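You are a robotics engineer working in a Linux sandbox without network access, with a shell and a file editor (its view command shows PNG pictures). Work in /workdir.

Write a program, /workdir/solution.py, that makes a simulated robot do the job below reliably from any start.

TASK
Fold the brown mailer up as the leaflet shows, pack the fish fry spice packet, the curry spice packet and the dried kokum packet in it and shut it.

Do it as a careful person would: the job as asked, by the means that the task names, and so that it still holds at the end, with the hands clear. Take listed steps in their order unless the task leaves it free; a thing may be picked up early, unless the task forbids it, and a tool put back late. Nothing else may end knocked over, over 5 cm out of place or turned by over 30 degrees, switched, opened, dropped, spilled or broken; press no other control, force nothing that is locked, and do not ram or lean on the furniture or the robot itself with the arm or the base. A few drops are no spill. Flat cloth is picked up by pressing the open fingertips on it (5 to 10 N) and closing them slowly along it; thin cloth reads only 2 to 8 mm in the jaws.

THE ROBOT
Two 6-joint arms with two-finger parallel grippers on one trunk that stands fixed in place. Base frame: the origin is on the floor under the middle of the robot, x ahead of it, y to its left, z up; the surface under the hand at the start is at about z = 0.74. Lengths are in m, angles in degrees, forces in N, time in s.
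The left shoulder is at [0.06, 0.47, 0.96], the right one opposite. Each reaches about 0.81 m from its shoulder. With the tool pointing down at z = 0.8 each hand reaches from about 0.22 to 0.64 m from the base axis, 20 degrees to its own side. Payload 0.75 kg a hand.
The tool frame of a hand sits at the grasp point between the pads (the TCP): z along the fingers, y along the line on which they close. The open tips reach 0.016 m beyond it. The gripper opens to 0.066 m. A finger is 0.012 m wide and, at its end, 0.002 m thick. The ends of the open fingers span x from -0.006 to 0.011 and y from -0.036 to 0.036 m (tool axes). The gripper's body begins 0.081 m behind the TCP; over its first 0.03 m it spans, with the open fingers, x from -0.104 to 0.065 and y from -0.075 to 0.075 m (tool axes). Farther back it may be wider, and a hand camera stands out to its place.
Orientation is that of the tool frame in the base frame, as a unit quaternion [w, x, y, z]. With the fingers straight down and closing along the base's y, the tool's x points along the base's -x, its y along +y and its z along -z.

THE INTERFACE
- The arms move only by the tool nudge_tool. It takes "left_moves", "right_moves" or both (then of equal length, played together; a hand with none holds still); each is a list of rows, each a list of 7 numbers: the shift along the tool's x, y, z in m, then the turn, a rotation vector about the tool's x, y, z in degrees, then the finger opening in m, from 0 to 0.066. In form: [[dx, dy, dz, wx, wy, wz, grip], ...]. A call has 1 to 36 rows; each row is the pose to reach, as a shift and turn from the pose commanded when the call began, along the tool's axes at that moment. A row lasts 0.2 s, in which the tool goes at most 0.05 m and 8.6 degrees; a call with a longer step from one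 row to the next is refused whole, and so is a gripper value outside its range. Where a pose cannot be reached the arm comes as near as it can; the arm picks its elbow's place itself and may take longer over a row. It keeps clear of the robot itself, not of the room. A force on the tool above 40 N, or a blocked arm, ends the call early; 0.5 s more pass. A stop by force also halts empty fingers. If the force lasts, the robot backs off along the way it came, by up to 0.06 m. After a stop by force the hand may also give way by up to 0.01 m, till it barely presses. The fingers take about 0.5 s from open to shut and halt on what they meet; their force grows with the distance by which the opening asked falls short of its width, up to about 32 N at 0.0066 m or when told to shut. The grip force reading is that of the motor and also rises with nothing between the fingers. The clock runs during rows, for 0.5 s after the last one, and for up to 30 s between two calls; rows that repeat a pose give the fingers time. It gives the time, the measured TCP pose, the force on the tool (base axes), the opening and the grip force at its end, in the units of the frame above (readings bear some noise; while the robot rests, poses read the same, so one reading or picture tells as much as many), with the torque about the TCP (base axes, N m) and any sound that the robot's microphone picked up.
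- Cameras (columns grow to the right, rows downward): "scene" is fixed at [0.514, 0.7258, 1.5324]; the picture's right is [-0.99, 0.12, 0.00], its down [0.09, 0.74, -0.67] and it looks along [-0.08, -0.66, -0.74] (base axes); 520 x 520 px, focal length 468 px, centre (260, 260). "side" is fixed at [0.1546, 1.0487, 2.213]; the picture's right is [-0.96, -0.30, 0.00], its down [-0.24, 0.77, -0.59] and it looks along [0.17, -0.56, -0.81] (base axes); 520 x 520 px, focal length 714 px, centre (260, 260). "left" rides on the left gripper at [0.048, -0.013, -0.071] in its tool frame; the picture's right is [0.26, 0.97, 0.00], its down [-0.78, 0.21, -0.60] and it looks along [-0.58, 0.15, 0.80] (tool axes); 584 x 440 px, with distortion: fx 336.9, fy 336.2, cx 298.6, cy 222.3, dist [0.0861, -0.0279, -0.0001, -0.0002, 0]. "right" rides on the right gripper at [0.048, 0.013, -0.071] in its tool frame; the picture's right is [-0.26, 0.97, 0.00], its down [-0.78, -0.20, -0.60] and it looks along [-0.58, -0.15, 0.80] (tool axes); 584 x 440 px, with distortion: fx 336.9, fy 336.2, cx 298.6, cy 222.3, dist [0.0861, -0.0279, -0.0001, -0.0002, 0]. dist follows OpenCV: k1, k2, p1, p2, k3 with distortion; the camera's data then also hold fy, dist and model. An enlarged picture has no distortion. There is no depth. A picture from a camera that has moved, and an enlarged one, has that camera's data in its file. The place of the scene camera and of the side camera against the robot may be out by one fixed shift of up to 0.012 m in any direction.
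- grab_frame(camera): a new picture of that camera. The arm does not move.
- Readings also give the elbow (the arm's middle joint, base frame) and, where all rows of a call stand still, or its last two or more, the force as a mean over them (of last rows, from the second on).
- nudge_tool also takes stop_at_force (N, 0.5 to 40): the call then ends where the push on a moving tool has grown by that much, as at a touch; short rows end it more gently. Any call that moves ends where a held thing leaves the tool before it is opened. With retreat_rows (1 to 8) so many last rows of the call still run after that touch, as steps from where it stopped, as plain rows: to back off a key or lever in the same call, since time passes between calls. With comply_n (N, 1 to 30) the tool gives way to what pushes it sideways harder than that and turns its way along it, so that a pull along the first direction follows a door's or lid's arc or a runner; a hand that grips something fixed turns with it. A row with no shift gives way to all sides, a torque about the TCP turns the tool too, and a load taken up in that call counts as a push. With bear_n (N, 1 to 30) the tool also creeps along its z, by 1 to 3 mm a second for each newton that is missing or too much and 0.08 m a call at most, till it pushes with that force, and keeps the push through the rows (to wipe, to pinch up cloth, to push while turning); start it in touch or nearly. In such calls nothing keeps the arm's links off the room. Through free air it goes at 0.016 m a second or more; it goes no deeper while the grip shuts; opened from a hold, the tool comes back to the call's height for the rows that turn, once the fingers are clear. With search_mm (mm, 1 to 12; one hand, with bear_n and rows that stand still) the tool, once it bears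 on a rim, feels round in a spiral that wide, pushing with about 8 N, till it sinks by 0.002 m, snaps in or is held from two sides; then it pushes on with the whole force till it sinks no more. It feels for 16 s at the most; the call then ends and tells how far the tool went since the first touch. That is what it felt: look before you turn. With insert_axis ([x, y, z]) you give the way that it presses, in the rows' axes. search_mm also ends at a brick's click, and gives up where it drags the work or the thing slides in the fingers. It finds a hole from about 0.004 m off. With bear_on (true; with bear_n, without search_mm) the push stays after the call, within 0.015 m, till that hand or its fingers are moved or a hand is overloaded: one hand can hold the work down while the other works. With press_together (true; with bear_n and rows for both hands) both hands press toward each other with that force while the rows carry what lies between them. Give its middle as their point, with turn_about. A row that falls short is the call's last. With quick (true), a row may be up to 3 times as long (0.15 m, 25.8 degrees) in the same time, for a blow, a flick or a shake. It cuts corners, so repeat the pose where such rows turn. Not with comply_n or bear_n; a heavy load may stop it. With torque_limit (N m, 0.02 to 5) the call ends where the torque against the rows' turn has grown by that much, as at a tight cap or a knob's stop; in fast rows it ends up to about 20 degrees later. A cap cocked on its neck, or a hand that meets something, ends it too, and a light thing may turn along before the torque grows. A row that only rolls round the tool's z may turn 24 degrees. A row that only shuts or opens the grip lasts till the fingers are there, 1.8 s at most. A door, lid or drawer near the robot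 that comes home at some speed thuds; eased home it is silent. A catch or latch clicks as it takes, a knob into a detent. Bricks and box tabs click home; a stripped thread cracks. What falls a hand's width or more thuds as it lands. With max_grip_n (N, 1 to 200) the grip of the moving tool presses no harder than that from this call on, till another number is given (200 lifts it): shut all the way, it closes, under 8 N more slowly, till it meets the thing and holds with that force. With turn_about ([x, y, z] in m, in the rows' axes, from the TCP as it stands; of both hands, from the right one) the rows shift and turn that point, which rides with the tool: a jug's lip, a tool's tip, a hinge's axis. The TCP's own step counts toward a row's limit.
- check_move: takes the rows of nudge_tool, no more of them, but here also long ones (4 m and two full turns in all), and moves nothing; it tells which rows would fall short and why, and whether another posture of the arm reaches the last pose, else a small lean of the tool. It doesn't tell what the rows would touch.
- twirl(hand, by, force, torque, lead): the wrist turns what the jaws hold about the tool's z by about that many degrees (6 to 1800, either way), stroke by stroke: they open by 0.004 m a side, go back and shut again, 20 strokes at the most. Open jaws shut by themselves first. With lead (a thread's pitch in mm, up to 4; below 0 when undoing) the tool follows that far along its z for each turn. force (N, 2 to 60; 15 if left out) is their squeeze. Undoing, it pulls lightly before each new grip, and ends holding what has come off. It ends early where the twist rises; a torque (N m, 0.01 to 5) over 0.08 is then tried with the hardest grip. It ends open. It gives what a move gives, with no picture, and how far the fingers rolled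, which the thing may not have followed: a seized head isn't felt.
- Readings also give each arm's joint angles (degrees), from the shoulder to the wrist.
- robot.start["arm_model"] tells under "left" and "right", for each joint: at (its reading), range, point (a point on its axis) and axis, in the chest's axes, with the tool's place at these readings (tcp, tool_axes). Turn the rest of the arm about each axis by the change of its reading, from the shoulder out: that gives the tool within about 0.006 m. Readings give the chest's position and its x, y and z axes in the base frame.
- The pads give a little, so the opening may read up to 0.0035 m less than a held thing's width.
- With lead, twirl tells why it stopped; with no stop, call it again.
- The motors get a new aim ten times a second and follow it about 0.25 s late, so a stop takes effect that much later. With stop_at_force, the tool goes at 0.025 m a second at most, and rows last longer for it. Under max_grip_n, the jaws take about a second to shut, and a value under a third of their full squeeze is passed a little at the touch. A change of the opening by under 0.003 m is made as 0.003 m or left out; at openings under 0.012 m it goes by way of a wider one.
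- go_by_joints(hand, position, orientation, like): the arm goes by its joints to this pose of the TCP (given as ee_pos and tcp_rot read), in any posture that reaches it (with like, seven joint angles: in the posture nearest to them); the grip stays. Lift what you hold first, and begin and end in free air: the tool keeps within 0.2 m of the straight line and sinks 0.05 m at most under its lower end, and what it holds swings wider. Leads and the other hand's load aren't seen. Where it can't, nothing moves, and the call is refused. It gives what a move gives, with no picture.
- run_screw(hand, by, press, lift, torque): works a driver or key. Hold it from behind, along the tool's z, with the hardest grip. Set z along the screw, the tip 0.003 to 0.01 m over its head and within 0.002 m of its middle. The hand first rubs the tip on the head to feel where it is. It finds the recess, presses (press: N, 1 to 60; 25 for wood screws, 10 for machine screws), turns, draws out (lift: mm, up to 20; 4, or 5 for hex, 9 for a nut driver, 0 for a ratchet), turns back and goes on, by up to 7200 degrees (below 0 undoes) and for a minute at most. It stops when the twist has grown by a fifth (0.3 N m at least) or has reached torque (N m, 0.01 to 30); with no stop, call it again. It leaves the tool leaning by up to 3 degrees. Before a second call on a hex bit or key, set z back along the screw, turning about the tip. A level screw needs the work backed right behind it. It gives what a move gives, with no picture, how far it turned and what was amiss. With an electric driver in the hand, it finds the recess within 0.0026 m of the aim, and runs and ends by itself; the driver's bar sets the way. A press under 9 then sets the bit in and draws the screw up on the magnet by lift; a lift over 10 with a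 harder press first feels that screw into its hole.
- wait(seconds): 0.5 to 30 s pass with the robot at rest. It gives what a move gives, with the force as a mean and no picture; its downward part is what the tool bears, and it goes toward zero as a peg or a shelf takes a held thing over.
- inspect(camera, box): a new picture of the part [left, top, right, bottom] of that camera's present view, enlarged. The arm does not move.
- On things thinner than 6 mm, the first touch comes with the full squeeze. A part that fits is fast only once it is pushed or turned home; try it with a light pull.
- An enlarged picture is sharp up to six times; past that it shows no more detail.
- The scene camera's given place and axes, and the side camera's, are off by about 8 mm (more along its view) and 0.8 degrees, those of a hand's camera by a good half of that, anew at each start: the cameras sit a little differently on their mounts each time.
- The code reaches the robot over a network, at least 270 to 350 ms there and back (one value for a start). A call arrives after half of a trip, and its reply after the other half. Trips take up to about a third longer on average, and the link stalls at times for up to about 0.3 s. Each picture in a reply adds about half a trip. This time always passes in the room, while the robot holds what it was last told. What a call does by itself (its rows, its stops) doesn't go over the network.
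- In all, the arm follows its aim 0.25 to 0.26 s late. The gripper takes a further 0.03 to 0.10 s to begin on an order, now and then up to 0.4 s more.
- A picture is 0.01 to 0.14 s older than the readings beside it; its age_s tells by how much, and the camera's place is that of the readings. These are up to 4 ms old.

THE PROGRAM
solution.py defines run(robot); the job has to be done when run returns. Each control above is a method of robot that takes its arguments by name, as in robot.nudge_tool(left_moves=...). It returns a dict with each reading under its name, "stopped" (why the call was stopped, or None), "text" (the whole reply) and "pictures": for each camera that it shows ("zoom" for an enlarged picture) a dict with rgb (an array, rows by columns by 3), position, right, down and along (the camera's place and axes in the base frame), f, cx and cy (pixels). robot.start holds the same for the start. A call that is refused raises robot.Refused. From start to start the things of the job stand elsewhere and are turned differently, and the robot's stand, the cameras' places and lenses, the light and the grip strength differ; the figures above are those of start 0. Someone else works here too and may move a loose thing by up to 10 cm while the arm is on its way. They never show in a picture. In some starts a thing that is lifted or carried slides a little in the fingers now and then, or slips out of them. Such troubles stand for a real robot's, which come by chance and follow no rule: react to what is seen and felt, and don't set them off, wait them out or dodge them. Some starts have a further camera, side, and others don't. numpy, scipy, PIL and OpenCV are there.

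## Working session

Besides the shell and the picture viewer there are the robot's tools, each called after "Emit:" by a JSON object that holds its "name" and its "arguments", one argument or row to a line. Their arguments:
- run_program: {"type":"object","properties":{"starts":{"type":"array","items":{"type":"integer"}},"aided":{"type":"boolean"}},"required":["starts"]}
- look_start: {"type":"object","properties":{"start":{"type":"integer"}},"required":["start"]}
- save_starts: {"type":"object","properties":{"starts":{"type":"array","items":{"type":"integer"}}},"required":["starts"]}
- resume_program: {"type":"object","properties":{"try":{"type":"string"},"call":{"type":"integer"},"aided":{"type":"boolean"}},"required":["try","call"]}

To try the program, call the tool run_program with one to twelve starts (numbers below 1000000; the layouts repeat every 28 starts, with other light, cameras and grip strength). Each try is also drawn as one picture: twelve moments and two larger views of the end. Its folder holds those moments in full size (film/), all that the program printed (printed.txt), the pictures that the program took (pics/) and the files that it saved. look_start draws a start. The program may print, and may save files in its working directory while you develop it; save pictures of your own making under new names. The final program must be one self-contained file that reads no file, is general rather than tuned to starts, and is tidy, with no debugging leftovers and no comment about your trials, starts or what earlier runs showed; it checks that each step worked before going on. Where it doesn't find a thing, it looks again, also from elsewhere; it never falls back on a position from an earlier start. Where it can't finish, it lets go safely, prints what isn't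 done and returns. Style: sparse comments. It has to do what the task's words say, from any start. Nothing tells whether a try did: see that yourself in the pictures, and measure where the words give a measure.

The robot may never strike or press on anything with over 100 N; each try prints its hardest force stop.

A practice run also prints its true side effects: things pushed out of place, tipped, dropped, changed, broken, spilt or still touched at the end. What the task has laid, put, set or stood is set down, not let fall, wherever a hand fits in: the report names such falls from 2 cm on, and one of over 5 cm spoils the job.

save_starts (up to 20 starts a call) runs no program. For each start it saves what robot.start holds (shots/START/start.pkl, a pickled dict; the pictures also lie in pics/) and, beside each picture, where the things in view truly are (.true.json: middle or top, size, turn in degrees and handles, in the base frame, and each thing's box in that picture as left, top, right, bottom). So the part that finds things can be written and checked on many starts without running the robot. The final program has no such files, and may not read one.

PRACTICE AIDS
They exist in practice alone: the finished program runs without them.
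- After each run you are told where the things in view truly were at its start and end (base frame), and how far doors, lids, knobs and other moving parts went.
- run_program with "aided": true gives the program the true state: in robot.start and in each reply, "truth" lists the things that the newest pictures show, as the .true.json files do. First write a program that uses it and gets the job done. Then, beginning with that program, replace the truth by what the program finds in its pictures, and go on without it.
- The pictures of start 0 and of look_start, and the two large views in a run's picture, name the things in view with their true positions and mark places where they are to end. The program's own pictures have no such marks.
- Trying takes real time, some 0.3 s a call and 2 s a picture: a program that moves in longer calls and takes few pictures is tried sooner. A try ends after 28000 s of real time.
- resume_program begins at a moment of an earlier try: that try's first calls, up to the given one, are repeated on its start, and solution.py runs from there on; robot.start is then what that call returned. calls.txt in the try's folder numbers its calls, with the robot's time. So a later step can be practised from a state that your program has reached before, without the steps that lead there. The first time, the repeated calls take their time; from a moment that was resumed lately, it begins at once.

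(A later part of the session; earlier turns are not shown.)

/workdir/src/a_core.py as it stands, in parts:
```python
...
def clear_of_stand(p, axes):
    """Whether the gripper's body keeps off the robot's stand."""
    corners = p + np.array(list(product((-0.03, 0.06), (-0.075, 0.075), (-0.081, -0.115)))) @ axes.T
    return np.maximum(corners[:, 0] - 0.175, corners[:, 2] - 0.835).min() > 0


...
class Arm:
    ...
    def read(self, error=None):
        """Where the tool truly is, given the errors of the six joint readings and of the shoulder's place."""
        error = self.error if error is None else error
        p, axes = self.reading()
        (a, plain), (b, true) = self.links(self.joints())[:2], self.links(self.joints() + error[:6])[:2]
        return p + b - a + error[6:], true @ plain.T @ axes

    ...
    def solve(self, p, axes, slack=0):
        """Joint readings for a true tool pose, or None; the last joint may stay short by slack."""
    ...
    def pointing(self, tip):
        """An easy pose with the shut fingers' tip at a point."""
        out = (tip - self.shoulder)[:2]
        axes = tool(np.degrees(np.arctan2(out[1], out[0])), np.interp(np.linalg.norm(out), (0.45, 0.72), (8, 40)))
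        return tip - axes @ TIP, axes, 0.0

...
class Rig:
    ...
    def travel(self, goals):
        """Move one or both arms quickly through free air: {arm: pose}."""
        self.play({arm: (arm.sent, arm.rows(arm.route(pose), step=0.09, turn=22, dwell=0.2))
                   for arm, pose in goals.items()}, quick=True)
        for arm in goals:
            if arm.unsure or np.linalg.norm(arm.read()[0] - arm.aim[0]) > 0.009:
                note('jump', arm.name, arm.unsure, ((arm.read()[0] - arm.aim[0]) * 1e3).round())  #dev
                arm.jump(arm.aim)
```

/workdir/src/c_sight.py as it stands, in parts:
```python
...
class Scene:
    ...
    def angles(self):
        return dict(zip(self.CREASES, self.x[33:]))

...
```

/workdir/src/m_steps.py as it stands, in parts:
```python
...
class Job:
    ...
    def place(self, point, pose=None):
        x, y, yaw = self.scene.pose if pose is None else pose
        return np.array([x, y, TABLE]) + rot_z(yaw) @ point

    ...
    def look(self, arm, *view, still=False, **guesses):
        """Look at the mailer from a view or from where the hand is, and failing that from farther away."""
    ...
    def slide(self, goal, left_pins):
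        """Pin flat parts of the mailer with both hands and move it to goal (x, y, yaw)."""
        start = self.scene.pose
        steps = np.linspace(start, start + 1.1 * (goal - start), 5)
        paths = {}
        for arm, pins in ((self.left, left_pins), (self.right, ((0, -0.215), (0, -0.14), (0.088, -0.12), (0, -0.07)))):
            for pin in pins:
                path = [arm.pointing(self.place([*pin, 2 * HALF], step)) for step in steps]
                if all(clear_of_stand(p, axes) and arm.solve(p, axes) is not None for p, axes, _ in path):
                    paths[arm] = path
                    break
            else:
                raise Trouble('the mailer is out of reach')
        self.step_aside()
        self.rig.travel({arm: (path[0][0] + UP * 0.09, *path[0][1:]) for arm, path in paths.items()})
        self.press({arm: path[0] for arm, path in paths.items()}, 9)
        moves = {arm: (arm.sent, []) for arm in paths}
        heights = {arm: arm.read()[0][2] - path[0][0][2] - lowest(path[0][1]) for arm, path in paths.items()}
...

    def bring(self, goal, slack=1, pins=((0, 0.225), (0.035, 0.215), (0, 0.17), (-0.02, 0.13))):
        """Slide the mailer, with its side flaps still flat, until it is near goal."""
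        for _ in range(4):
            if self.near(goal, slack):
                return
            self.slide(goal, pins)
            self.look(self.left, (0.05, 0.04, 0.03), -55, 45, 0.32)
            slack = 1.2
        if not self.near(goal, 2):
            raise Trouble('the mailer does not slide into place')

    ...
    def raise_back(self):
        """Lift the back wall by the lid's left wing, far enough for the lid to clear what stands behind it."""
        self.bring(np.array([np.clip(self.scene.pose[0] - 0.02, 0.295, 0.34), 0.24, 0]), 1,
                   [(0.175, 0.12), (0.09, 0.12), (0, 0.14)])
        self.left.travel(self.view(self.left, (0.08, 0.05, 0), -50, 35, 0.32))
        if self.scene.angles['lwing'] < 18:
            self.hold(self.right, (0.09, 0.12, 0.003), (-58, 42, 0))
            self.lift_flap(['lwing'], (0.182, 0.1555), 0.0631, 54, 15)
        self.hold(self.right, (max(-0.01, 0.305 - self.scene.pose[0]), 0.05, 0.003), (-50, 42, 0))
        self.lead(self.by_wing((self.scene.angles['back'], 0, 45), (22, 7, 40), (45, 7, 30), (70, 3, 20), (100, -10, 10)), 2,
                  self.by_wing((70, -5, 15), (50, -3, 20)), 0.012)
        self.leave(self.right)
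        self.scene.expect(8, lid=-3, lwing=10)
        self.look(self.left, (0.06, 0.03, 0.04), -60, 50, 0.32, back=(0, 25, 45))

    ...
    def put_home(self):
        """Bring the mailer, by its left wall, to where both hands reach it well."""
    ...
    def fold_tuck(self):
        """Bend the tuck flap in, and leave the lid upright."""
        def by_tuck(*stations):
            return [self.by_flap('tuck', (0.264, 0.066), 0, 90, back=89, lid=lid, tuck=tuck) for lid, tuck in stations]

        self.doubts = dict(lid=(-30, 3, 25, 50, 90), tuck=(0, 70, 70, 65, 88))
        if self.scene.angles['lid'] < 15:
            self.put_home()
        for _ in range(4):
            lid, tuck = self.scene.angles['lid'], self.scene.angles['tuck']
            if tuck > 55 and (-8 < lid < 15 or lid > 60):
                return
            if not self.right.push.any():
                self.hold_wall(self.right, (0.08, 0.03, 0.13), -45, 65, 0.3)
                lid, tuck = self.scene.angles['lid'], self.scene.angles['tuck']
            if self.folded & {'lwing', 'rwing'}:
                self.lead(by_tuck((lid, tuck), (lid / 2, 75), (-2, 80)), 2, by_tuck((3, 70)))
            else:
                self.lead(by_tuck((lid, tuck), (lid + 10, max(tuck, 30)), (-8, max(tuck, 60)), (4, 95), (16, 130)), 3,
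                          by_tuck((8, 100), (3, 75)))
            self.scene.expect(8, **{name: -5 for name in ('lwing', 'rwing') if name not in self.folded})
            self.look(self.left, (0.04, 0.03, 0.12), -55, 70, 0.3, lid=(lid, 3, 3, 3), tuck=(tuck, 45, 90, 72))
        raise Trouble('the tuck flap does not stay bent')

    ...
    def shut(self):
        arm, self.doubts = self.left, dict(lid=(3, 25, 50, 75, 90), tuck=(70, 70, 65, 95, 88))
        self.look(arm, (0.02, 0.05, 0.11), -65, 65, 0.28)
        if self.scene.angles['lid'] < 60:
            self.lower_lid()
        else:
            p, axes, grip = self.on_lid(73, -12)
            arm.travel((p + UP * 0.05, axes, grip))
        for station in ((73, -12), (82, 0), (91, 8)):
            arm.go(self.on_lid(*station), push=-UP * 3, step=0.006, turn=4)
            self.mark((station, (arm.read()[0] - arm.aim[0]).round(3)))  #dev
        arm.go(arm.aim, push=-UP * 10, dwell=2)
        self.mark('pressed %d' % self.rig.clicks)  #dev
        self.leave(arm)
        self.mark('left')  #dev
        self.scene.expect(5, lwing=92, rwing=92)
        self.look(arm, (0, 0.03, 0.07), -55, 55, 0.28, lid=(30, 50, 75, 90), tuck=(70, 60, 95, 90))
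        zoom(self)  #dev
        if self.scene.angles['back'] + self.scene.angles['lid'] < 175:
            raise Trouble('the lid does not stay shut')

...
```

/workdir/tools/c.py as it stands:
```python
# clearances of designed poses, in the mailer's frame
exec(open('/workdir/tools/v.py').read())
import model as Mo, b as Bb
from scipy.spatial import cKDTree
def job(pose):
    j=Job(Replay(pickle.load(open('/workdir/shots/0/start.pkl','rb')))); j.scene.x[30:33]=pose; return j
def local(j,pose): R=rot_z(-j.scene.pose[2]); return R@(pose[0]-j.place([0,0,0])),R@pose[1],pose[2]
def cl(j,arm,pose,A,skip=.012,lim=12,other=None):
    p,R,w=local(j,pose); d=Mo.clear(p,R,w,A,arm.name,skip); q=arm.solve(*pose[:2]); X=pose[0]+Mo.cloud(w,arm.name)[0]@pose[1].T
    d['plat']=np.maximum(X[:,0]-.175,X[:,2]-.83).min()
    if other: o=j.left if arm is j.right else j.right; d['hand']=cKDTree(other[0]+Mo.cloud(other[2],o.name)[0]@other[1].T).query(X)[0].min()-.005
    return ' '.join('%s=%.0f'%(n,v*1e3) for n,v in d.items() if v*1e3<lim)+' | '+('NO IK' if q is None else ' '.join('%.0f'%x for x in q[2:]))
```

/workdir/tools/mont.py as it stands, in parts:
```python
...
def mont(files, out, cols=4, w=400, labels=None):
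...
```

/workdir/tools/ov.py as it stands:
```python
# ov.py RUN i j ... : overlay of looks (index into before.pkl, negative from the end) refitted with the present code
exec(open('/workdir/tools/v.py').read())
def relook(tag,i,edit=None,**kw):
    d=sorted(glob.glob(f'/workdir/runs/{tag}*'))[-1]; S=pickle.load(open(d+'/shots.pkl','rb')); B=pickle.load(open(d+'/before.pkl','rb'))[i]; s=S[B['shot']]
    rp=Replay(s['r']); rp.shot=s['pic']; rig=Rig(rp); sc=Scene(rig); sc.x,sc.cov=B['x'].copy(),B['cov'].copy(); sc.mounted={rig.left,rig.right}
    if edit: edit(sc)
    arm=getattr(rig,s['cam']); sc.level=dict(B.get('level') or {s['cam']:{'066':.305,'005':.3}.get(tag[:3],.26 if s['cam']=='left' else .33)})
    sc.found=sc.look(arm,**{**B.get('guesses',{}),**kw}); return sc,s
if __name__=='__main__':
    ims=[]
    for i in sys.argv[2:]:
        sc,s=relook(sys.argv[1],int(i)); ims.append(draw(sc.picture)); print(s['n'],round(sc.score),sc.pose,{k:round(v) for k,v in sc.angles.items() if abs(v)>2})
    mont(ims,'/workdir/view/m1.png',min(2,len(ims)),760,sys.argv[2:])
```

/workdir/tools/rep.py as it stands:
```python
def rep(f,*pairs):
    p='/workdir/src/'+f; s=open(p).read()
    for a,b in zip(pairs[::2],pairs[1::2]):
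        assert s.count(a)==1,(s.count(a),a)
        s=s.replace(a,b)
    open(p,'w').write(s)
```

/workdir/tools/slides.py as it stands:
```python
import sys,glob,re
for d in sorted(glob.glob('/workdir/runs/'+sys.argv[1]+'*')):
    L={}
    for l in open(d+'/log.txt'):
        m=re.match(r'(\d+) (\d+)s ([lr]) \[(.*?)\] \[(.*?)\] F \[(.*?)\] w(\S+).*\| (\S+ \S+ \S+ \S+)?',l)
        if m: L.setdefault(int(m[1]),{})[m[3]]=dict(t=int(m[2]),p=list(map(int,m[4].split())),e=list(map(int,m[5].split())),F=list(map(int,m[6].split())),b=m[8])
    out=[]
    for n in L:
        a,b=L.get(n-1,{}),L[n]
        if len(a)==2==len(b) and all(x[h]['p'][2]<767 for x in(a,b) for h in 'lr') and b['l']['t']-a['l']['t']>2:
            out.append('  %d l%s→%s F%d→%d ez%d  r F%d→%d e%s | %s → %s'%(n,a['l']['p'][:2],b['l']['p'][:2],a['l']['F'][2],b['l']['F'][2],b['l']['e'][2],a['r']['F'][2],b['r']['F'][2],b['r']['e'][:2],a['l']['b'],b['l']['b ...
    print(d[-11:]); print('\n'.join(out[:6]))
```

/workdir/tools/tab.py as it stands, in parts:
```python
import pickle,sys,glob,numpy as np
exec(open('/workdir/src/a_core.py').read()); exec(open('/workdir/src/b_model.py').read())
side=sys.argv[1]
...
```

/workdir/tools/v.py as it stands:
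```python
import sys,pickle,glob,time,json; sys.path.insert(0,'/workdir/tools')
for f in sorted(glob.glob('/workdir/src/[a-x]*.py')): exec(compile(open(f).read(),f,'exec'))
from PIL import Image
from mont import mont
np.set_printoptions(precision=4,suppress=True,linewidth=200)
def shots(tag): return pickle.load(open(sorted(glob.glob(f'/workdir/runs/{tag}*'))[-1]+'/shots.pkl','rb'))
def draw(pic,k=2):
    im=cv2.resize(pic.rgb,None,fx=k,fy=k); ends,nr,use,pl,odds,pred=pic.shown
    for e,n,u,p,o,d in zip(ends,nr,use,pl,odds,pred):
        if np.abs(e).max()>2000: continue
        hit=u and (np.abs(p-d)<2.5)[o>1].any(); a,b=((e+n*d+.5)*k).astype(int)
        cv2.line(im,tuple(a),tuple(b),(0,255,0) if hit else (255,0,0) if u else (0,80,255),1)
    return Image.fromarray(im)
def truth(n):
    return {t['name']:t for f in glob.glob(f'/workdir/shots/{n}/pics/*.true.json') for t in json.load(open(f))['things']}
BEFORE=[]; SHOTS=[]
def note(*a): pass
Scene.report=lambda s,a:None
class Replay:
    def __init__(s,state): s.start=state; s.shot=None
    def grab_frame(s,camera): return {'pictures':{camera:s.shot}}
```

```bash
cd /workdir && cat > /tmp/f1.py <<'E'
exec(open('/workdir/tools/ov.py').read().split("if __name__")[0])
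ims=[]
for tag,i in (('073_start1',-4),('073_start20',-4)):
    import glob
    d=[x for x in glob.glob('/workdir/runs/073_start*') if x.endswith(tag[4:])][0]
    tag=d.split('/')[-1]
    g=glob.glob
    glob.glob=lambda p,_d=d:[_d]
    sc,s=relook(tag,i); ims.append(draw(sc.picture)); print(s['n'],sc.scores,{k:round(v) for k,v in sc.angles.items() if k in('lid','tuck','lwing')})
    sc,s=relook(tag,i,lid=(90,),tuck=(90,)); ims.append(draw(sc.picture)); print(s['n'],sc.scores,{k:round(v) for k,v in sc.angles.items() if k in('lid','tuck','lwing')})
    glob.glob=g
mont(ims,'/workdir/view/m1.png',2,640,list('abcd'))
E
python3 /tmp/f1.py 2>&1 | tail
```

```text
325 ['10', '45', '39', '38', 'm-4', 'm27', 'm38', 'm39'] {'lid': 55, 'tuck': 58, 'lwing': 104}
325 ['48', 'm50'] {'lid': 92, 'tuck': 95, 'lwing': 91}
352 ['31', '52', '46', '42', 'm12', 'm41', 'm46', 'm38'] {'lid': 55, 'tuck': 58, 'lwing': 106}
352 ['38', 'm33'] {'lid': 93, 'tuck': 90, 'lwing': 95}
```

View /workdir/view/m1.png

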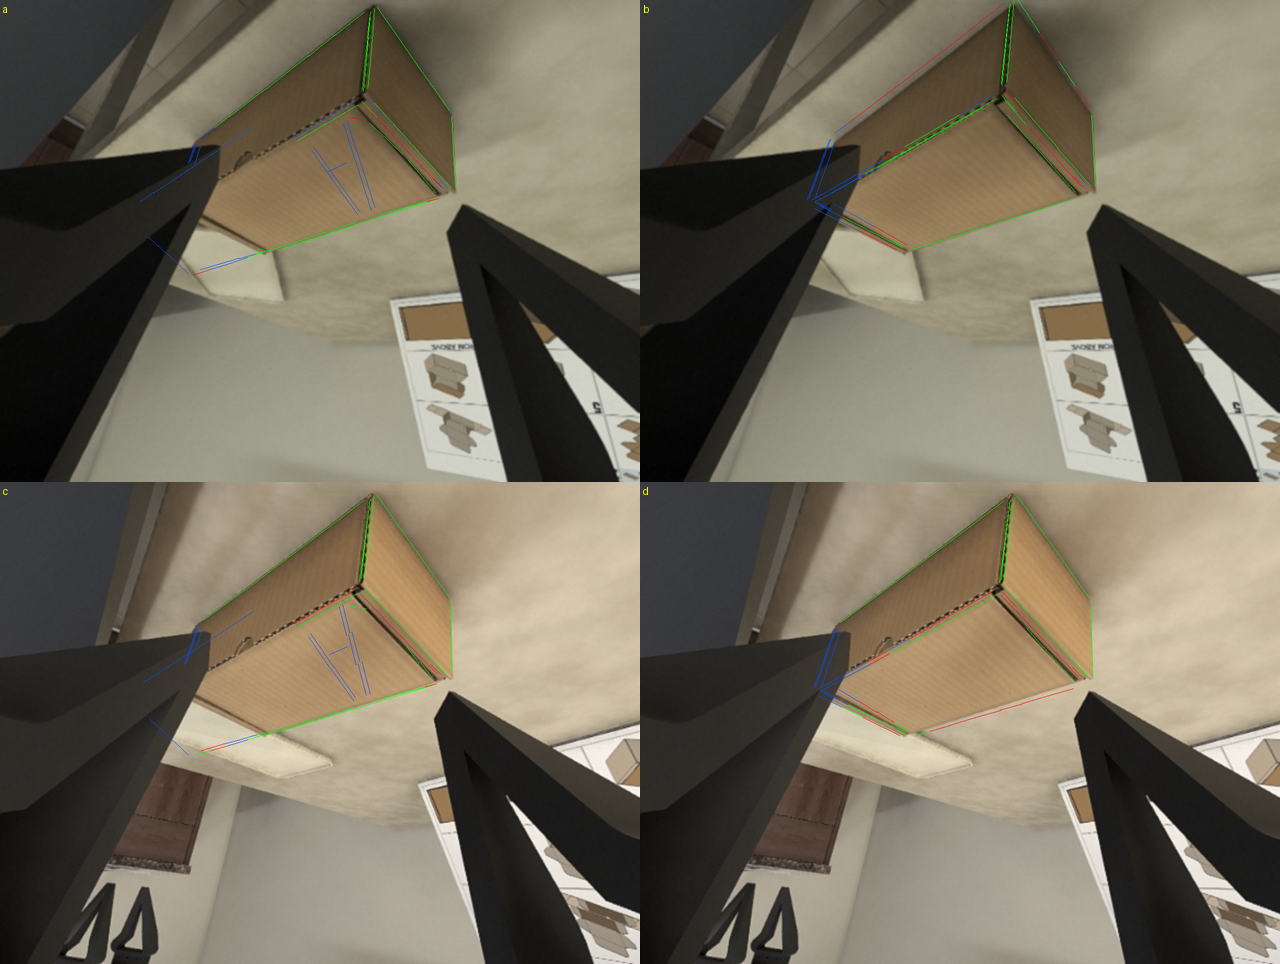

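```bash
cd /workdir && grep -nE '^(31[4-9]|32[0-9]|33[0-5]) ' runs/073_start20/log.txt | cut -c1-150; for s in 14 15; do echo == $s; sed -n '/>> left_wing/,/>> shut/p' runs/073_start$s/notes.txt | sed -E 's/ (lfe|lbe|lout|ltop|lin|rfe|rbe|rout|rtop|rin|front)=[-0-9()?]+//g' | cut -c1-200; done; sed -n '/>> fold_tuck/,/>> left_wing/p' runs/073_start15/notes.txt | sed -E 's/ (lfe|lbe|lout|ltop|lin|rfe|rbe|rout|rtop|rin|front)=[-0-9()?]+//g' | cut -c1-200
```

```text
447:314 618s r [315  12 861] [ 1  1 -1] F [-1  0 -3] w0.0  | 324 107 -1 2/0 lbe=90 ltop=92 lwing=94 rbe=90 rfe=90 rin=85 rout=90 rtop=95 rwing=-8 tuck
449:315 619s l [295 207 913] [ 2  1 -1] F [ 2 -1 -2] w0.0  | 324 107 -1 2/0 front=90 ltop=92 lwing=94 rbe=90 rfe=90 rin=85 rout=90 rtop=95 rwing=-8 tu
450:316 621s l [293 207 838] [1 1 1] F [1 0 2] w0.0  | 324 107 -1 2/0 lbe=90 lfe=90 lin=87 lout=90 ltop=92 lwing=94 rfe=90 rin=85 rout=90 rtop=95 rwin
451:317 622s l [291 208 829] [-2  2  1] F [-1 -1 18] w0.0  | 324 107 -1 2/0 lbe=90 lfe=90 lin=85 lout=90 ltop=95 lwing=94 rfe=90 rin=85 rout=90 rtop=9
452:318 625s r [254 -78 925] [-2 -1  0] F [1 4 0] w66.1  | 324 107 -1 2/0 back=90 front=90 lbe=90 lfe=90 lin=85 lout=90 ltop=95 lwing=94 rtop=95 tuck=
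455:320 629s r [428 -74 898] [ 4 -3  0] F [-2 -2  1] w0.0  | 324 107 -1 2/0 back=90 front=90 lbe=90 lfe=90 lin=85 lout=90 ltop=95 lwing=94 rwing=-8 tu
456:321 634s r [382  21 877] [12 -8  3] F [-1 -6  2] w32.6  | 323 107 -1 2/0 lbe=90 lfe=90 lid=20 lin=85 lout=90 ltop=95 lwing=93 rbe=90 rin=85 rtop=9
457:322 636s r [378  26 876] [1 0 2] F [-2 -2  1] w0.0  | 323 107 -1 2/0 lbe=90 lfe=90 lid=12 lin=85 lout=90 ltop=95 lwing=93 rbe=90 rtop=95 rwing=25 
459:323 639s r [370 -45 892] [ 1 -1 -1] F [ 3  2 -3] w54.4  | 310 104 -1 -5/0 front=90 lbe=90 lfe=90 lid=5 lin=85 lout=90 ltop=95 lwing=93 rbe=90 rtop
461:324 642s r [258 -81 925] [-1 -3  0] F [ 1  3 -1] w66.1  | 310 104 -1 -5/0 back=91 front=90 lbe=90 lfe=90 lid=5 lin=85 lout=90 ltop=95 lwing=93 rwi
463:326 647s r [407 -80 904] [-1 -2  3] F [-2 -2  1] w0.0  | 310 104 -1 -5/0 back=91 front=90 lbe=90 lfe=90 lid=5 lin=85 lout=90 ltop=95 lwing=93 rwin
464:327 651s r [364  19 873] [ 7 -4  1] F [-1 -5  3] w32.9  | 311 105 -1 -5/0 lbe=90 lfe=90 lid=20 lin=85 lout=90 ltop=95 lwing=93 rbe=90 rin=85 rtop=
465:328 654s r [366  20 874] [ 2 -1  1] F [-1 -2  1] w0.0  | 311 105 -1 -5/0 lbe=90 lfe=90 lid=8 lin=85 lout=90 ltop=95 lwing=93 rbe=90 rtop=94 rwing=
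467:329 656s r [356 -51 890] [ 1 -1 -1] F [ 3  2 -2] w55.3  | 305 104 -1 -8/0 front=90 lbe=90 lfe=90 lid=5 lin=85 lout=90 ltop=95 lwing=94 rbe=90 rtop
469:330 660s r [247 -81 925] [-3  1  1] F [ 2  2 -1] w66.1  | 305 104 -1 -8/0 back=91 front=90 lbe=90 lfe=90 lid=5 lin=85 lout=90 ltop=95 lwing=94 rwi
471:332 665s r [359 -90 904] [ 0 -2  3] F [-3 -2  1] w0.0  | 305 104 -1 -8/0 back=91 front=90 lbe=90 lfe=90 lid=5 lin=84 lout=90 ltop=95 lwing=94 rwin
472:333 670s r [327  19 872] [ 2 -1  1] F [-2 -4  1] w32.6  | 305 104 0 -8/0 lbe=90 lfe=90 lid=3 lin=84 lout=90 ltop=95 lwing=94 rbe=90 rin=86 rtop=94
473:334 672s r [330  19 874] [-2  2  1] F [1 1 0] w4.7  | 304 104 0 -9/0 lbe=90 lfe=90 lid=11 lin=84 lout=90 ltop=95 lwing=93 rbe=90 rtop=94 rwing=172
475:335 674s r [311 -52 890] [ 0 -1 -1] F [ 2  3 -1] w54.7  | 304 104 -1 -9/0 front=90 lbe=90 lfe=90 lin=84 lout=90 ltop=95 lwing=93 rbe=90 rout=90 rt
== 14
318 626s >> left_wing
321 flap pinched 2.8 | 320 108 0 1/0 lid=3 lwing=172 rwing=-8
322 flap free | 320 108 -1 1/0 back=91 lid=2 lwing=95 rwing=-8
324 look l 70/84/82/m55/m66/m72 5 2 0.8 back=90(91) lid=3(2) tuck=73 lwing=28(95)? rwing=-7(-8)
327 flap pinched 4.0 | 319 108 -1 2/0 lid=6 lwing=172 rwing=-8 tuck=75
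328 flap free | 319 108 -1 2/0 back=90 lwing=99 rwing=-8
329 657s >> right_wing
334 look r 107/m92 7 1 1.0 back=90(90) lid=3(1) tuck=74(75) lwing=94(99) rwing=-10
hold off [-4.  3.  5.]
337 flap pinched 4.8 | 318 107 -1 1/0 lid=5 lwing=99 rwing=172 tuck=75
338 flap free | 318 107 -1 1/0 lwing=99 rwing=94
341 683s >> shut
== 15
302 599s >> left_wing
305 flap pinched 2.2 | 332 96 -1 1/0 lid=2 lwing=172 rwing=-9
306 flap free | 332 96 -1 1/0 back=90 lwing=94 rwing=-9
308 look l 63/73/65/m48/m58/m51 -0 5 2.6 back=89(90) tuck=77(77) lwing=31(94)? rwing=-5(-9)
311 flap pinched 3.6 | 333 94 -1 3/0 lid=4 lwing=172 rwing=-9
312 flap free | 333 94 -1 3/0 back=90 lwing=99 rwing=-9
313 629s >> right_wing
319 look r 123/m107 3 2 1.5 back=89(90) tuck=76(77) lwing=93(99)?
hold off [-4.  7.  7.]
322 flap pinched 0.0 | 331 97 -1 3/0 lid=10 lwing=99 rwing=26
323 flap free | 317 94 -1 -5/0 lid=5 lwing=99 rwing=24
325 look r 45/56/51/m69/m81/m50 3 3 0.9 back=90(91) lid=8(5) tuck=72(76) lwing=91(99)? rwing=21(24)
328 flap pinched 3.6 | 319 96 0 -4/0 lid=11 lwing=99 rwing=172
329 flap free | 319 96 -1 -4/0 lid=5 lwing=99 rwing=95
332 671s >> shut
286 560s >> fold_tuck
292 look l 79/m63 -0 3 1.9 back=89(89) lid=-32(-32) tuck=-3 lwing=21(-3)? rwing=-7(-9)
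hold off [-1. -3.  8.]
295 pinched 1.8 | 330 108 0 1/0 back=89 lid=-34 lwing=-3 rwing=-9
297 farthest w 1.8 | 330 107 0 1/0 lid=12 lwing=-11 rwing=-9 tuck=134
302 look l 19/51/96/88 1 4 1.7 back=89(90) tuck=77(77) lwing=-2(-3)? rwing=-7(-9)
302 599s >> left_wing
```

```bash
cd /workdir && python3 tools/slides.py 073 | cut -c1-150 | head -70; cat > /tmp/f2.py <<'E'
exec(open('/workdir/tools/c.py').read())
for pin in ((0.02,0.04),(0,0.04),(0.0,0.0),(0.02,0.0),(-0.02,0.02),(0.09,0.12),(0.04,0.09)):
  for x in (0.295,0.34,0.405):
    j=job((x,0.24,-3)); out=[]
    pose=j.left.pointing(j.place([*pin,0.003])); other=j.right.pointing(j.place([0,-0.215,0.003]))
    for back,lid in ((25,-3),(45,-5),(65,-20)):
        out.append(cl(j,j.left,pose,dict(back=back,lid=lid,lwing=20),lim=20,other=other).split('|')[0])
    print(pin,x,'r=%.3f'%np.linalg.norm((j.place([*pin,0])-j.left.shoulder)[:2]),clear_of_stand(*pose[:2]),' / '.join(out))
E
python3 /tmp/f2.py
```

```text
/073_start1
  16 l[492, 400]→[521, 353] F19→16 ez4  r F15→6 e[-7, 0] | 398 212 0 29/0 → 348 234 0 3/0
  52 l[336, 450]→[431, 461] F17→20 ez3  r F16→14 e[8, -4] | 341 227 0 1/0 → 392 245 0 -5/0
073_start12
  16 l[461, 122]→[472, 390] F14→8 ez3  r F18→13 e[2, 0] | 257 34 0 -11/0 → 294 251 0 2/0
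  23 l[469, 382]→[473, 361] F13→15 ez4  r F15→6 e[-1, -1] | 292 252 0 3/0 → 291 239 0 0/0
  59 l[298, 456]→[436, 460] F16→15 ez3  r F14→12 e[2, 0] | 287 231 0 -1/0 → 388 240 0 -4/0
073_start13
  16 l[507, 229]→[465, 374] F19→8 ez4  r F15→10 e[-1, 1] | 310 157 0 -16/0 → 301 239 0 2/0
  67 l[298, 463]→[325, 462] F25→2 ez5  r F18→5 e[-36, -2] | 316 237 0 3/0 → 330 237 0 4/0
  82 l[308, 461]→[357, 462] F19→4 ez4  r F11→6 e[-14, 0] | 330 237 0 4/0 → 356 236 0 3/0
  97 l[341, 462]→[431, 458] F14→20 ez4  r F14→11 e[1, 3] | 356 237 0 3/0 → 396 237 0 -4/0
073_start14
  16 l[464, 334]→[516, 367] F11→11 ez3  r F16→13 e[3, -1] | 347 155 0 23/0 → 340 236 0 2/0
  52 l[334, 453]→[374, 459] F18→0 ez4  r F16→5 e[-11, -8] | 335 230 0 1/0 → 356 236 0 0/0
  67 l[358, 460]→[430, 460] F18→17 ez3  r F15→15 e[6, -2] | 356 236 0 0/0 → 397 240 -1 -5/0
  127 l[436, 459]→[399, 460] F17→11 ez4  r F16→8 e[-2, -1] | 404 237 0 -7/0 → 383 237 0 -5/0
073_start15
  16 l[420, 241]→[478, 381] F14→13 ez3  r F19→17 e[5, 0] | 278 75 0 12/0 → 303 244 0 0/0
  52 l[327, 459]→[469, 447] F17→12 ez3  r F12→12 e[3, 1] | 299 242 0 -1/0 → 407 238 0 -7/0
  113 l[442, 463]→[399, 461] F19→11 ez4  r F13→6 e[-1, -2] | 417 237 0 -9/0 → 392 236 0 -6/0
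073_start16
  16 l[512, 182]→[461, 373] F17→7 ez4  r F17→11 e[1, 1] | 308 189 0 -37/0 → 296 258 0 -3/0
  23 l[473, 367]→[472, 362] F18→7 ez4  r F17→7 e[1, -4] | 294 257 0 -3/0 → 299 244 0 0/0
  76 l[299, 458]→[351, 462] F25→2 ez4  r F12→5 e[-28, -6] | 313 234 0 2/0 → 345 237 0 3/0
  91 l[331, 460]→[432, 461] F20→16 ez4  r F14→16 e[4, 0] | 345 237 0 3/0 → 400 240 0 -4/0
073_start17
  16 l[444, 365]→[476, 362] F14→16 ez4  r F14→5 e[-9, 1] | 309 199 0 15/0 → 305 224 0 5/0
  26 l[467, 361]→[471, 362] F18→20 ez3  r F16→18 e[16, -10] | 305 224 0 5/0 → 303 231 0 3/0
  79 l[290, 459]→[435, 460] F-2→0 ez5  r F13→15 e[1, 2] | 304 229 0 0/0 → 336 240 0 10/0
  115 l[287, 465]→[435, 456] F-3→1 ez4  r F10→4 e[-1, -1] | 340 240 0 11/0 → 339 232 -1 10/0
  123 l[289, 455]→[433, 459] F-3→2 ez4  r F11→13 e[1, 0] | 339 231 0 10/0 → 340 236 -1 10/0
  140 l[289, 460]→[433, 458] F-3→1 ez5  r F8→16 e[-1, 4] | 339 235 0 10/0 → 340 236 0 10/0
073_start19
  16 l[510, 189]→[464, 379] F12→7 ez3  r F16→11 e[1, 0] | 308 117 0 -16/0 → 294 245 0 0/0
  52 l[295, 468]→[438, 460] F14→15 ez3  r F15→14 e[3, 0] | 292 238 0 0/0 → 396 236 0 -6/0
  111 l[439, 460]→[397, 460] F14→10 ez4  r F14→6 e[-1, -2] | 405 233 0 -9/0 → 386 232 0 -5/0
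073_start20
  17 l[524, 366]→[511, 361] F18→8 ez4  r F4→5 e[-7, 1] | 380 210 0 12/0 → 346 232 0 2/0
  63 l[339, 450]→[432, 462] F13→16 ez3  r F17→14 e[5, -2] | 339 222 0 0/0 → 399 237 0 -7/0
/073_start9
  16 l[521, 144]→[476, 382] F13→7 ez3  r F13→11 e[0, 2] | 328 69 -1 -15/0 → 313 251 -1 1/0
  23 l[479, 379]→[484, 360] F15→16 ez4  r F13→6 e[0, -2] | 312 252 0 1/0 → 313 239 0 -1/0
  59 l[305, 461]→[435, 461] F16→16 ez4  r F13→11 e[4, 0] | 309 232 0 -1/0 → 408 238 0 -6/0
(0.02, 0.04) 0.295 r=0.320 True base=11 table=14  / base=11 table=14  / base=11 lid=17 table=14 
(0.02, 0.04) 0.34 r=0.357 True base=11 table=14  / base=11 table=14  / base=11 lid=16 table=14 
(0.02, 0.04) 0.405 r=0.414 True base=11 table=14  / base=11 table=14  / base=11 lid=14 table=14 
(0, 0.04) 0.295 r=0.304 True base=11 table=14  / base=11 table=14  / base=11 table=14 
(0, 0.04) 0.34 r=0.340 True base=11 table=14  / base=11 table=14  / base=11 table=14 
(0, 0.04) 0.405 r=0.396 True base=11 table=14  / base=11 table=14  / base=11 table=14 
(0.0, 0.0) 0.295 r=0.329 True base=11 table=14  / base=11 table=14  / base=11 table=14 
(0.0, 0.0) 0.34 r=0.362 True base=11 table=14  / base=11 table=14  / base=11 table=14 
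(0.0, 0.0) 0.405 r=0.415 True base=11 table=14  / base=11 table=14  / base=11 table=14 
(0.02, 0.0) 0.295 r=0.344 True base=11 table=14  / base=11 table=14  / base=11 lid=20 table=14 
(0.02, 0.0) 0.34 r=0.379 True base=11 table=14  / base=11 table=14  / base=11 lid=18 table=14 
(0.02, 0.0) 0.405 r=0.432 True base=11 table=14  / base=11 table=14  / base=11 lid=16 table=14 
(-0.02, 0.02) 0.295 r=0.301 False base=11 table=14  / base=11 table=14  / base=11 table=14 
(-0.02, 0.02) 0.34 r=0.334 True base=11 table=14  / base=11 table=14  / base=11 table=14 
(-0.02, 0.02) 0.405 r=0.387 True base=11 table=14  / base=11 table=14  / base=11 table=14 
(0.09, 0.12) 0.295 r=0.351 True back=7 lid=18 lbe=-1 table=14  / back=-1 lid=4 tuck=3 lbe=-1 lwing=-1 table=14  / back=-1 lid=-1 tuck=-0 lbe=-1 lwing=-1 table=14 
(0.09, 0.12) 0.34 r=0.393 True back=7 lid=17 lbe=-1 table=14  / back=-0 lid=4 tuck=3 lbe=-1 lwing=-1 table=14  / back=-1 lid=-1 tuck=-0 lbe=-1 lwing=-1 table=14 
(0.09, 0.12) 0.405 r=0.456 True back=8 lid=17 lbe=-1 table=14  / back=-0 lid=5 tuck=4 lbe=-1 lwing=0 table=14  / back=-1 lid=-1 tuck=-0 lbe=-1 lwing=-1 table=14 
(0.04, 0.09) 0.295 r=0.314 True base=11 back=12 lbe=15 lout=12 table=14  / base=11 back=9 lbe=12 lout=12 table=14  / base=11 back=4 lid=-0 tuck=18 lbe=8 lout=12 lwing=15 table=14 
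(0.04, 0.09) 0.34 r=0.354 True base=11 back=12 lbe=14 lout=12 table=14  / base=11 back=9 lbe=12 lout=12 table=14  / base=11 back=4 lid=-1 tuck=17 lbe=8 lout=12 lwing=12 table=14 
(0.04, 0.09) 0.405 r=0.415 True base=11 back=12 lbe=14 lout=12 table=14  / base=11 back=9 lbe=11 lout=12 table=14  / base=11 back=4 lid=-1 tuck=16 lbe=7 lout=12 lwing=7 table=14 
```

```bash
cd /workdir && cat > /tmp/e1.py <<'E'
exec(open('/workdir/tools/rep.py').read())
rep('m_steps.py',"""                if all(clear_of_stand(p, axes) and arm.solve(p, axes) is not None for p, axes, _ in path):""",
"""                if all(clear_of_stand(p, axes) and arm.solve(p, axes) is not None
                       and np.linalg.norm((p - arm.shoulder)[:2]) > 0.295 for p, axes, _ in path):""")
rep('m_steps.py',"""pins=((0, 0.225), (0.035, 0.215), (0, 0.17), (-0.02, 0.13))):""","""pins=((0, 0.225), (0.035, 0.215), (0.005, 0.04), (0.015, 0))):""")
rep('m_steps.py',"""[(0.175, 0.12), (0.09, 0.12), (0, 0.14)])""","""[(0.175, 0.12), (0.09, 0.12), (0, 0.14), (0.015, 0.02)])""")
rep('a_core.py',"""            if arm.unsure or np.linalg.norm(arm.read()[0] - arm.aim[0]) > 0.009:""","""            if arm.unsure or np.linalg.norm((arm.read()[0] - arm.aim[0]) / [0.009, 0.009, 0.0055]) > 1:""")
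rep('m_steps.py',"""        self.look(arm, (0, 0.03, 0.07), -55, 55, 0.28, lid=(30, 50, 75, 90), tuck=(70, 60, 95, 90))""","""        self.look(arm, (0, 0.03, 0.08), -70, 72, 0.28, lid=(30, 50, 75, 90), tuck=(70, 60, 95, 90))""")
rep('m_steps.py',"""        if self.scene.angles['lid'] < 15:
            self.put_home()
""","""        if self.scene.angles['lid'] < 15:
            self.put_home()
        else:
            self.look(self.left, (0, 0.03, 0.08), -70, 72, 0.3, **self.doubts)
""")
E
python3 /tmp/e1.py; sed -n '/>> back_wall3/,$p' runs/073_start13/notes.txt | sed -E 's/ (lfe|lbe|rfe|rbe|rout|rtop|rin|rwing|lwing|tuck)=[-0-9()?]+//g' | grep -E 'look|farthest|pressed|dragged|>>' | cut -c1-190
```

```text
93 162s >> back_wall3
100 look l 109 -1 1 -0.3 back=40
104 look l 119 -0 1 -0.3 back=39(39)
109 farthest w 2.8 | 391 238 -1 -1/0 back=146 lid=-56
115 look l 69/128/129 -1 1 -0.1 back=77(77) lid=-29(-29)
115 214s >> front_wall3
120 look l 126 0 1 -0.2 back=78(77) lid=-31(-29)
128 look l 95/104/105 -0 1 0.4 back=78(77) lid=-31(-29)?
132 farthest w 6.6 | 398 233 2 -5/1 back=77 front=42
137 look l 66/110 -2 2 -0.2 front=20(19) back=77(77) lid=-29(-29)
141 look l 112 -2 1 -0.2 front=20(19) back=77(77) lid=-30(-29)
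150 look l -33/55/95/111/m51/m54/m112/m103 -1 0 -0.1 front=83(81) back=76(76) lid=-29(-29)
153 294s >> hold_front3
155 look l 169 -1 2 -0.0 front=83 back=76 lid=-29
160 look l 160/m145 -1 1 -0.0 front=89(89) back=75(74) lid=-29
160 303s >> left_ears3
166 look l 138 -1 1 0.3 front=89(89) back=74(74) lid=-29
172 look l 111 -1 1 0.7 front=90(90) back=81(80) lid=-29
172 329s >> left_side3
174 look l 37/19/23/20/114/125/122 -0 -0 0.6 front=89(90) back=81(80) lid=-29(-29) lin=6(1)?
182 look l 66/67/67 2 -2 -0.0 front=90(90) back=81(80) lid=-30(-29) lin=11(6)?
185 358s >> left_latch3
190 dragged up [-21.1 119.   11.8] low [-21.1  99.4  11.7] F [-0. -6.  5.] click 0 | 402 227 -1 -8/0 back=79 front=90 lin=115 lout=90 ltop=64
195 pressed up [ 32.2 102.5  78.5] low [-10.   94.1  55.9] F [-4. -8. 28.] click 0 | 402 227 -1 -7/0 back=80 front=89 lid=-30 lin=112 lout=90 ltop=68
197 pressed up [ 30.1 101.   77. ] low [-12.6  95.6  54.4] F [-6. -8. 29.] click 0 | 400 229 -1 -6/0 back=80 front=89 lid=-30 lin=110 lout=90 ltop=70
204 dragged up [-20.6 120.1  11.9] low [-20.5 100.9  11.8] F [-0. -6.  4.] click 0 | 399 229 -1 -5/0 back=80 front=89 lin=116 lout=90 ltop=63
209 pressed up [ 32.6 104.6  77.6] low [-10.8  95.9  54.5] F [-5. -7. 30.] click 0 | 399 229 -1 -5/0 back=80 front=88 lid=-30 lin=109 lout=90 ltop=71
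211 pressed up [ 30.6 101.9  76.1] low [-12.8  96.3  53.2] F [-5. -7. 26.] click 0 | 399 230 -1 -5/0 back=81 front=88 lid=-30 lin=104 lout=90 ltop=76
218 dragged up [-21.4 121.   11.3] low [-21.4 101.4  11.3] F [ 0. -5.  4.] click 0 | 398 230 -1 -5/0 back=81 front=90 lin=110 lout=90 ltop=70
223 pressed up [ 32.1 105.   77.4] low [-10.7  96.3  54.6] F [-5. -7. 28.] click 0 | 398 230 -1 -5/0 back=80 front=88 lid=-30 lin=107 lout=90 ltop=73
225 pressed up [ 30.3 102.2  75.8] low [-12.8  96.7  53.2] F [-7. -7. 27.] click 0 | 398 230 -1 -5/0 back=81 front=88 lid=-30 lin=101 lout=90 ltop=79
```

```bash
cd /workdir && for d in runs/07[23]_*; do echo -n "${d:5} "; python3 - $d <<'E'
import sys,re
L=open(sys.argv[1]+'/notes.txt').read().splitlines()
far=[re.search(r'back=(\d+)',l)[1] for l in L if 'farthest' in l and re.search(r'back=1[2-5]\d',l)]
ll=[i for i,l in enumerate(L) if '>> left_latch' in l]
if ll:
    seg=L[ll[-1]:]; e=[i for i,l in enumerate(seg) if '>> right_ears' in l or 'TROUBLE' in l][0]; seg=seg[:e]
    g=lambda l,k:(re.search(k+r'=(-?\d+)',l) or [0,'?'])[1]
    print('max',far,'back at latch',[g(l,'back') for l in seg if 'pinched' in l],'tops',[g(l,'ltop') for l in seg if 'pressed' in l])
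else: print()
E
done
```

```text
072_start10 max ['150'] back at latch ['82'] tops ['84']
072_start11 max ['150'] back at latch ['82'] tops ['70', '95']
072_start12 
072_start2 max ['150'] back at latch ['82'] tops ['87']
072_start25 max ['150'] back at latch ['82'] tops ['95']
072_start3 max ['150'] back at latch ['83'] tops ['71', '93']
072_start4 max ['150'] back at latch ['82'] tops ['71', '95']
072_start6 max ['148'] back at latch ['80', '80', '81'] tops ['70', '71', '74', '79', '81']
072_start8 max ['151'] back at latch ['83'] tops ['70', '95']
072_start9 max ['151'] back at latch ['82'] tops ['70', '95']
073_start1 max ['150'] back at latch ['82'] tops ['70', '84']
073_start12 max ['150'] back at latch ['82'] tops ['70', '95']
073_start13 max ['146'] back at latch ['79', '80', '81'] tops ['68', '70', '71', '76', '73', '79']
073_start14 max ['149'] back at latch ['81'] tops ['70', '82']
073_start15 max ['150'] back at latch ['82'] tops ['70', '92']
073_start16 max ['149'] back at latch ['81'] tops ['70', '81']
073_start17 
073_start19 max ['150'] back at latch ['81', '81'] tops ['70', '78', '80']
073_start20 max ['150'] back at latch ['80'] tops ['78', '81']
073_start9 max ['149'] back at latch ['81'] tops ['82']
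```

```bash
cd /workdir && python3 - <<'E'
import glob,re
for d in sorted(glob.glob('runs/07[23]_*')):
    L=open(d+'/notes.txt').read().splitlines(); G=open(d+'/log.txt').read().splitlines()
    for i,l in enumerate(L):
        if 'farthest' in l and re.search(r'back=1[2-5]\d',l):
            n=l.split()[0]; g=[x for x in G if re.match(n+r' \d+s l',x)][0]
            nx=[x for x in L[i:] if ' look ' in x][0]
            print(d[5:].ljust(12),re.sub(r'\s+',' ',g.split(' l ')[1])[:118],re.search(r'back=\S+',nx)[0])
E
```

```text
072_start10  [383 378 839] [-2 0 13] F [-7 4 22] w3.0 | 383 246 -1 0/0 back=150 lbe=-37 lid=-62 lwing=-22 rbe=-40 rwing=-19 back=78(77)
072_start11  [385 370 840] [ 1 1 15] F [-5 5 22] w2.7 | 386 238 -1 2/0 back=150 lbe=-38 lid=-61 lwing=-20 rbe=-38 rwing=-23 back=78(78)
072_start2   [387 365 840] [ 0 1 15] F [-5 6 23] w2.9 | 380 233 -1 0/0 back=150 lbe=-38 lid=-61 lwing=-21 rbe=-38 rwing=-21 back=79(79)
072_start25  [377 372 842] [ 0 0 16] F [-5 5 26] w3.1 | 375 235 -1 0/0 back=150 lbe=-37 lid=-62 lwing=-20 rbe=-37 rwing=-21 back=80(80)
072_start3   [395 372 840] [ 3 2 15] F [-3 5 20] w3.1 | 390 242 -1 -2/0 back=150 lbe=-40 lid=-61 lwing=-19 rbe=-38 rwing=-23 back=78(78)
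072_start4   [393 369 842] [ 1 0 16] F [-5 5 24] w3.1 | 384 242 -1 0/0 back=150 lbe=-37 lid=-62 lwing=-21 rbe=-39 rwing=-19 back=79(78)
072_start6   [374 373 840] [ 3 1 14] F [-2 4 19] w2.6 | 380 245 -1 2/0 back=148 lbe=-29 lid=-56 lwing=-19 rbe=-29 rwing=-22 back=79(79)
072_start8   [385 371 841] [ 1 2 16] F [-5 5 24] w2.8 | 376 245 -1 0/0 back=151 lbe=-44 lid=-61 lwing=-20 rbe=-38 rwing=-21 back=78(78)
072_start9   [382 370 841] [ 1 0 15] F [-4 5 22] w2.8 | 390 238 -1 1/0 back=151 lbe=-42 lid=-61 lwing=-19 rbe=-38 rwing=-24 back=77(77)
073_start1   [389 375 840] [-1 2 15] F [-7 4 19] w2.8 | 384 247 -1 0/0 back=150 lbe=-38 lid=-60 lwing=-21 rbe=-38 rwing=-18 back=78(77)
073_start12  [393 372 842] [ 0 1 16] F [-5 6 23] w2.9 | 382 240 -1 1/0 back=150 lbe=-38 lid=-61 lwing=-21 rbe=-38 rwing=-22 back=79(79)
073_start13  [392 369 840] [ 2 1 15] F [-4 3 17] w2.8 | 391 238 -1 -1/0 back=146 lbe=-27 lid=-56 lwing=-19 rbe=-27 rwing=-19 back=77(77)
073_start14  [400 372 841] [ 1 2 16] F [-5 5 18] w2.8 | 390 243 -1 0/0 back=149 lbe=-35 lid=-59 lwing=-21 rbe=-35 rwing=-20 back=78(78)
073_start15  [404 374 842] [ 2 3 16] F [-5 6 21] w2.9 | 402 239 -1 -3/0 back=150 lbe=-41 lid=-60 lwing=-19 rbe=-38 rwing=-21 back=78(77)
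073_start16  [395 371 843] [ 4 1 17] F [-2 2 18] w2.8 | 395 242 -1 -1/0 back=149 lbe=-34 lid=-58 lwing=-18 rbe=-34 rwing=-24 back=77(77)
073_start19  [402 371 841] [ 3 1 16] F [-4 4 18] w2.7 | 393 236 -1 -2/0 back=150 lbe=-40 lid=-60 lwing=-18 rbe=-39 rwing=-24 back=79(79)
073_start20  [403 371 842] [ 1 1 17] F [-5 5 23] w3.2 | 392 238 -1 -3/0 back=150 lbe=-37 lid=-63 lwing=-21 rbe=-37 rwing=-21 back=78(78)
073_start9   [400 368 841] [-1 0 16] F [-7 5 20] w2.8 | 401 238 -1 -1/0 back=149 lbe=-37 lid=-61 lwing=-21 rbe=-37 rwing=-21 back=76(76)
```

```bash
cd /workdir && python3 - <<'E'
import glob,re,pickle
for d in sorted(glob.glob('runs/07[23]_*')):
    C=pickle.load(open(d+'/log.pkl','rb')); L=open(d+'/notes.txt').read().splitlines()
    def val(n,name='back wall'):
        for k in range(n-1,0,-1):
            for t in (C[k] or {}).get('truth') or []:
                if t['name'].endswith(name): return t['now']
    try: s=[i for i,l in enumerate(L) if '>> front_wall' in l][-1]
    except IndexError: continue
    out=[]
    for l in L[s:]:
        m=re.match(r'(\d+) (?:\d+s >> )?(front_wall|hold_front|left_ears|flap pinched|flap free|left_side|rolled|pinched \d+\.|pinched up|landed|pressed)',l)
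        if m and not m[2].startswith('pinched ') or m and m[2]=='pinched up':
            out.append('%s %.1f'%(m[2].replace('flap ','')[:7],val(int(m[1]))))
            if m[2]=='pressed': break
    print(d[5:].ljust(12),' '.join(out))
E
```

```text
072_start10  front_w 77.4 hold_fr 77.3 left_ea 76.0 pinched 75.5 free 75.5 pinched 90.0 free 82.4 left_si 82.4 rolled 81.6 pinched 81.6 landed 81.4 pressed 81.8
072_start11  front_w 78.2 hold_fr 77.1 left_ea 75.6 pinched 75.2 free 75.2 pinched 87.6 free 82.5 left_si 82.5 rolled 82.1 pinched 82.2 landed 82.4 pressed 82.4
072_start2   front_w 79.1 hold_fr 78.3 left_ea 76.7 pinched 76.4 free 76.4 pinched 89.7 free 82.8 left_si 82.8 rolled 82.2 pinched 82.1 landed 82.0 pressed 82.4
072_start25  front_w 79.5 hold_fr 78.0 left_ea 76.6 pinched 76.4 free 76.4 pinched 68.2 free 68.2 pinched 87.0 free 82.6 left_si 82.6 rolled 82.2 pinched 82.2 landed 82.1 pressed 86.9
072_start3   front_w 78.0 hold_fr 77.9 left_ea 75.3 pinched 75.1 free 75.1 pinched 89.1 free 82.8 left_si 82.8 rolled 82.5 pinched 82.6 landed 82.8 pressed 82.8
072_start4   front_w 78.0 hold_fr 78.1 left_ea 75.3 pinched 75.2 free 75.2 pinched 69.2 free 69.2 pinched 87.2 free 82.4 left_si 82.4 rolled 81.9 pinched 82.0 landed 82.2 pressed 82.2
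072_start6   front_w 78.7 hold_fr 77.3 left_ea 74.8 pinched 74.5 free 74.5 pinched 90.8 free 81.1 left_si 81.1 rolled 79.4 pinched 79.6 landed 79.8 pressed 79.9
072_start8   front_w 77.6 hold_fr 78.3 left_ea 76.7 pinched 76.2 free 76.2 pinched 73.6 free 73.6 pinched 87.8 free 83.3 left_si 83.3 rolled 82.7 pinched 82.8 landed 83.1 pressed 83.2
072_start9   front_w 76.7 hold_fr 77.6 left_ea 76.5 pinched 76.1 free 76.1 pinched 70.2 free 70.2 pinched 87.1 free 82.8 left_si 82.8 rolled 82.3 pinched 82.3 landed 82.6 pressed 82.6
073_start1   front_w 77.2 hold_fr 76.5 left_ea 75.2 pinched 74.9 free 74.9 pinched 87.4 free 87.4 left_si 82.0 rolled 81.6 pinched 81.7 landed 81.8 pressed 81.9
073_start12  front_w 78.6 hold_fr 77.3 left_ea 75.7 pinched 75.5 free 75.5 pinched 86.8 free 82.8 left_si 82.8 rolled 82.2 pinched 82.3 landed 82.4 pressed 82.5
073_start13  front_w 77.3 hold_fr 75.7 left_ea 74.0 pinched 73.6 free 73.6 pinched 88.0 free 88.0 left_si 80.1 rolled 78.5 pinched 78.7 landed 79.2 pressed 79.5
073_start14  front_w 78.1 hold_fr 76.9 left_ea 74.9 pinched 74.5 free 74.5 pinched 87.6 free 81.6 left_si 81.6 rolled 81.2 pinched 81.4 landed 81.5 pressed 81.6
073_start15  front_w 77.3 hold_fr 77.4 left_ea 75.8 pinched 75.5 free 75.5 pinched 88.6 free 88.6 left_si 82.6 rolled 82.2 pinched 82.4 landed 82.6 pressed 82.6
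073_start16  front_w 77.2 hold_fr 76.1 left_ea 75.1 pinched 74.7 free 74.7 pinched 88.9 free 81.6 left_si 81.6 rolled 80.8 pinched 81.0 landed 81.1 pressed 81.1
073_start19  front_w 78.7 hold_fr 77.7 left_ea 75.3 pinched 75.0 free 75.0 pinched 87.1 free 82.5 left_si 82.4 rolled 80.5 pinched 80.6 landed 80.7 pressed 80.8
073_start20  front_w 77.8 hold_fr 75.8 left_ea 75.3 pinched 75.0 free 75.0 pinched 89.3 free 82.2 left_si 82.2 rolled 80.5 pinched 80.5 landed 80.7 pressed 80.9
073_start9   front_w 76.0 hold_fr 76.2 left_ea 75.1 pinched 74.8 free 74.8 pinched 88.5 free 81.8 left_si 81.8 rolled 81.2 pinched 81.4 landed 81.5 pressed 81.7
```

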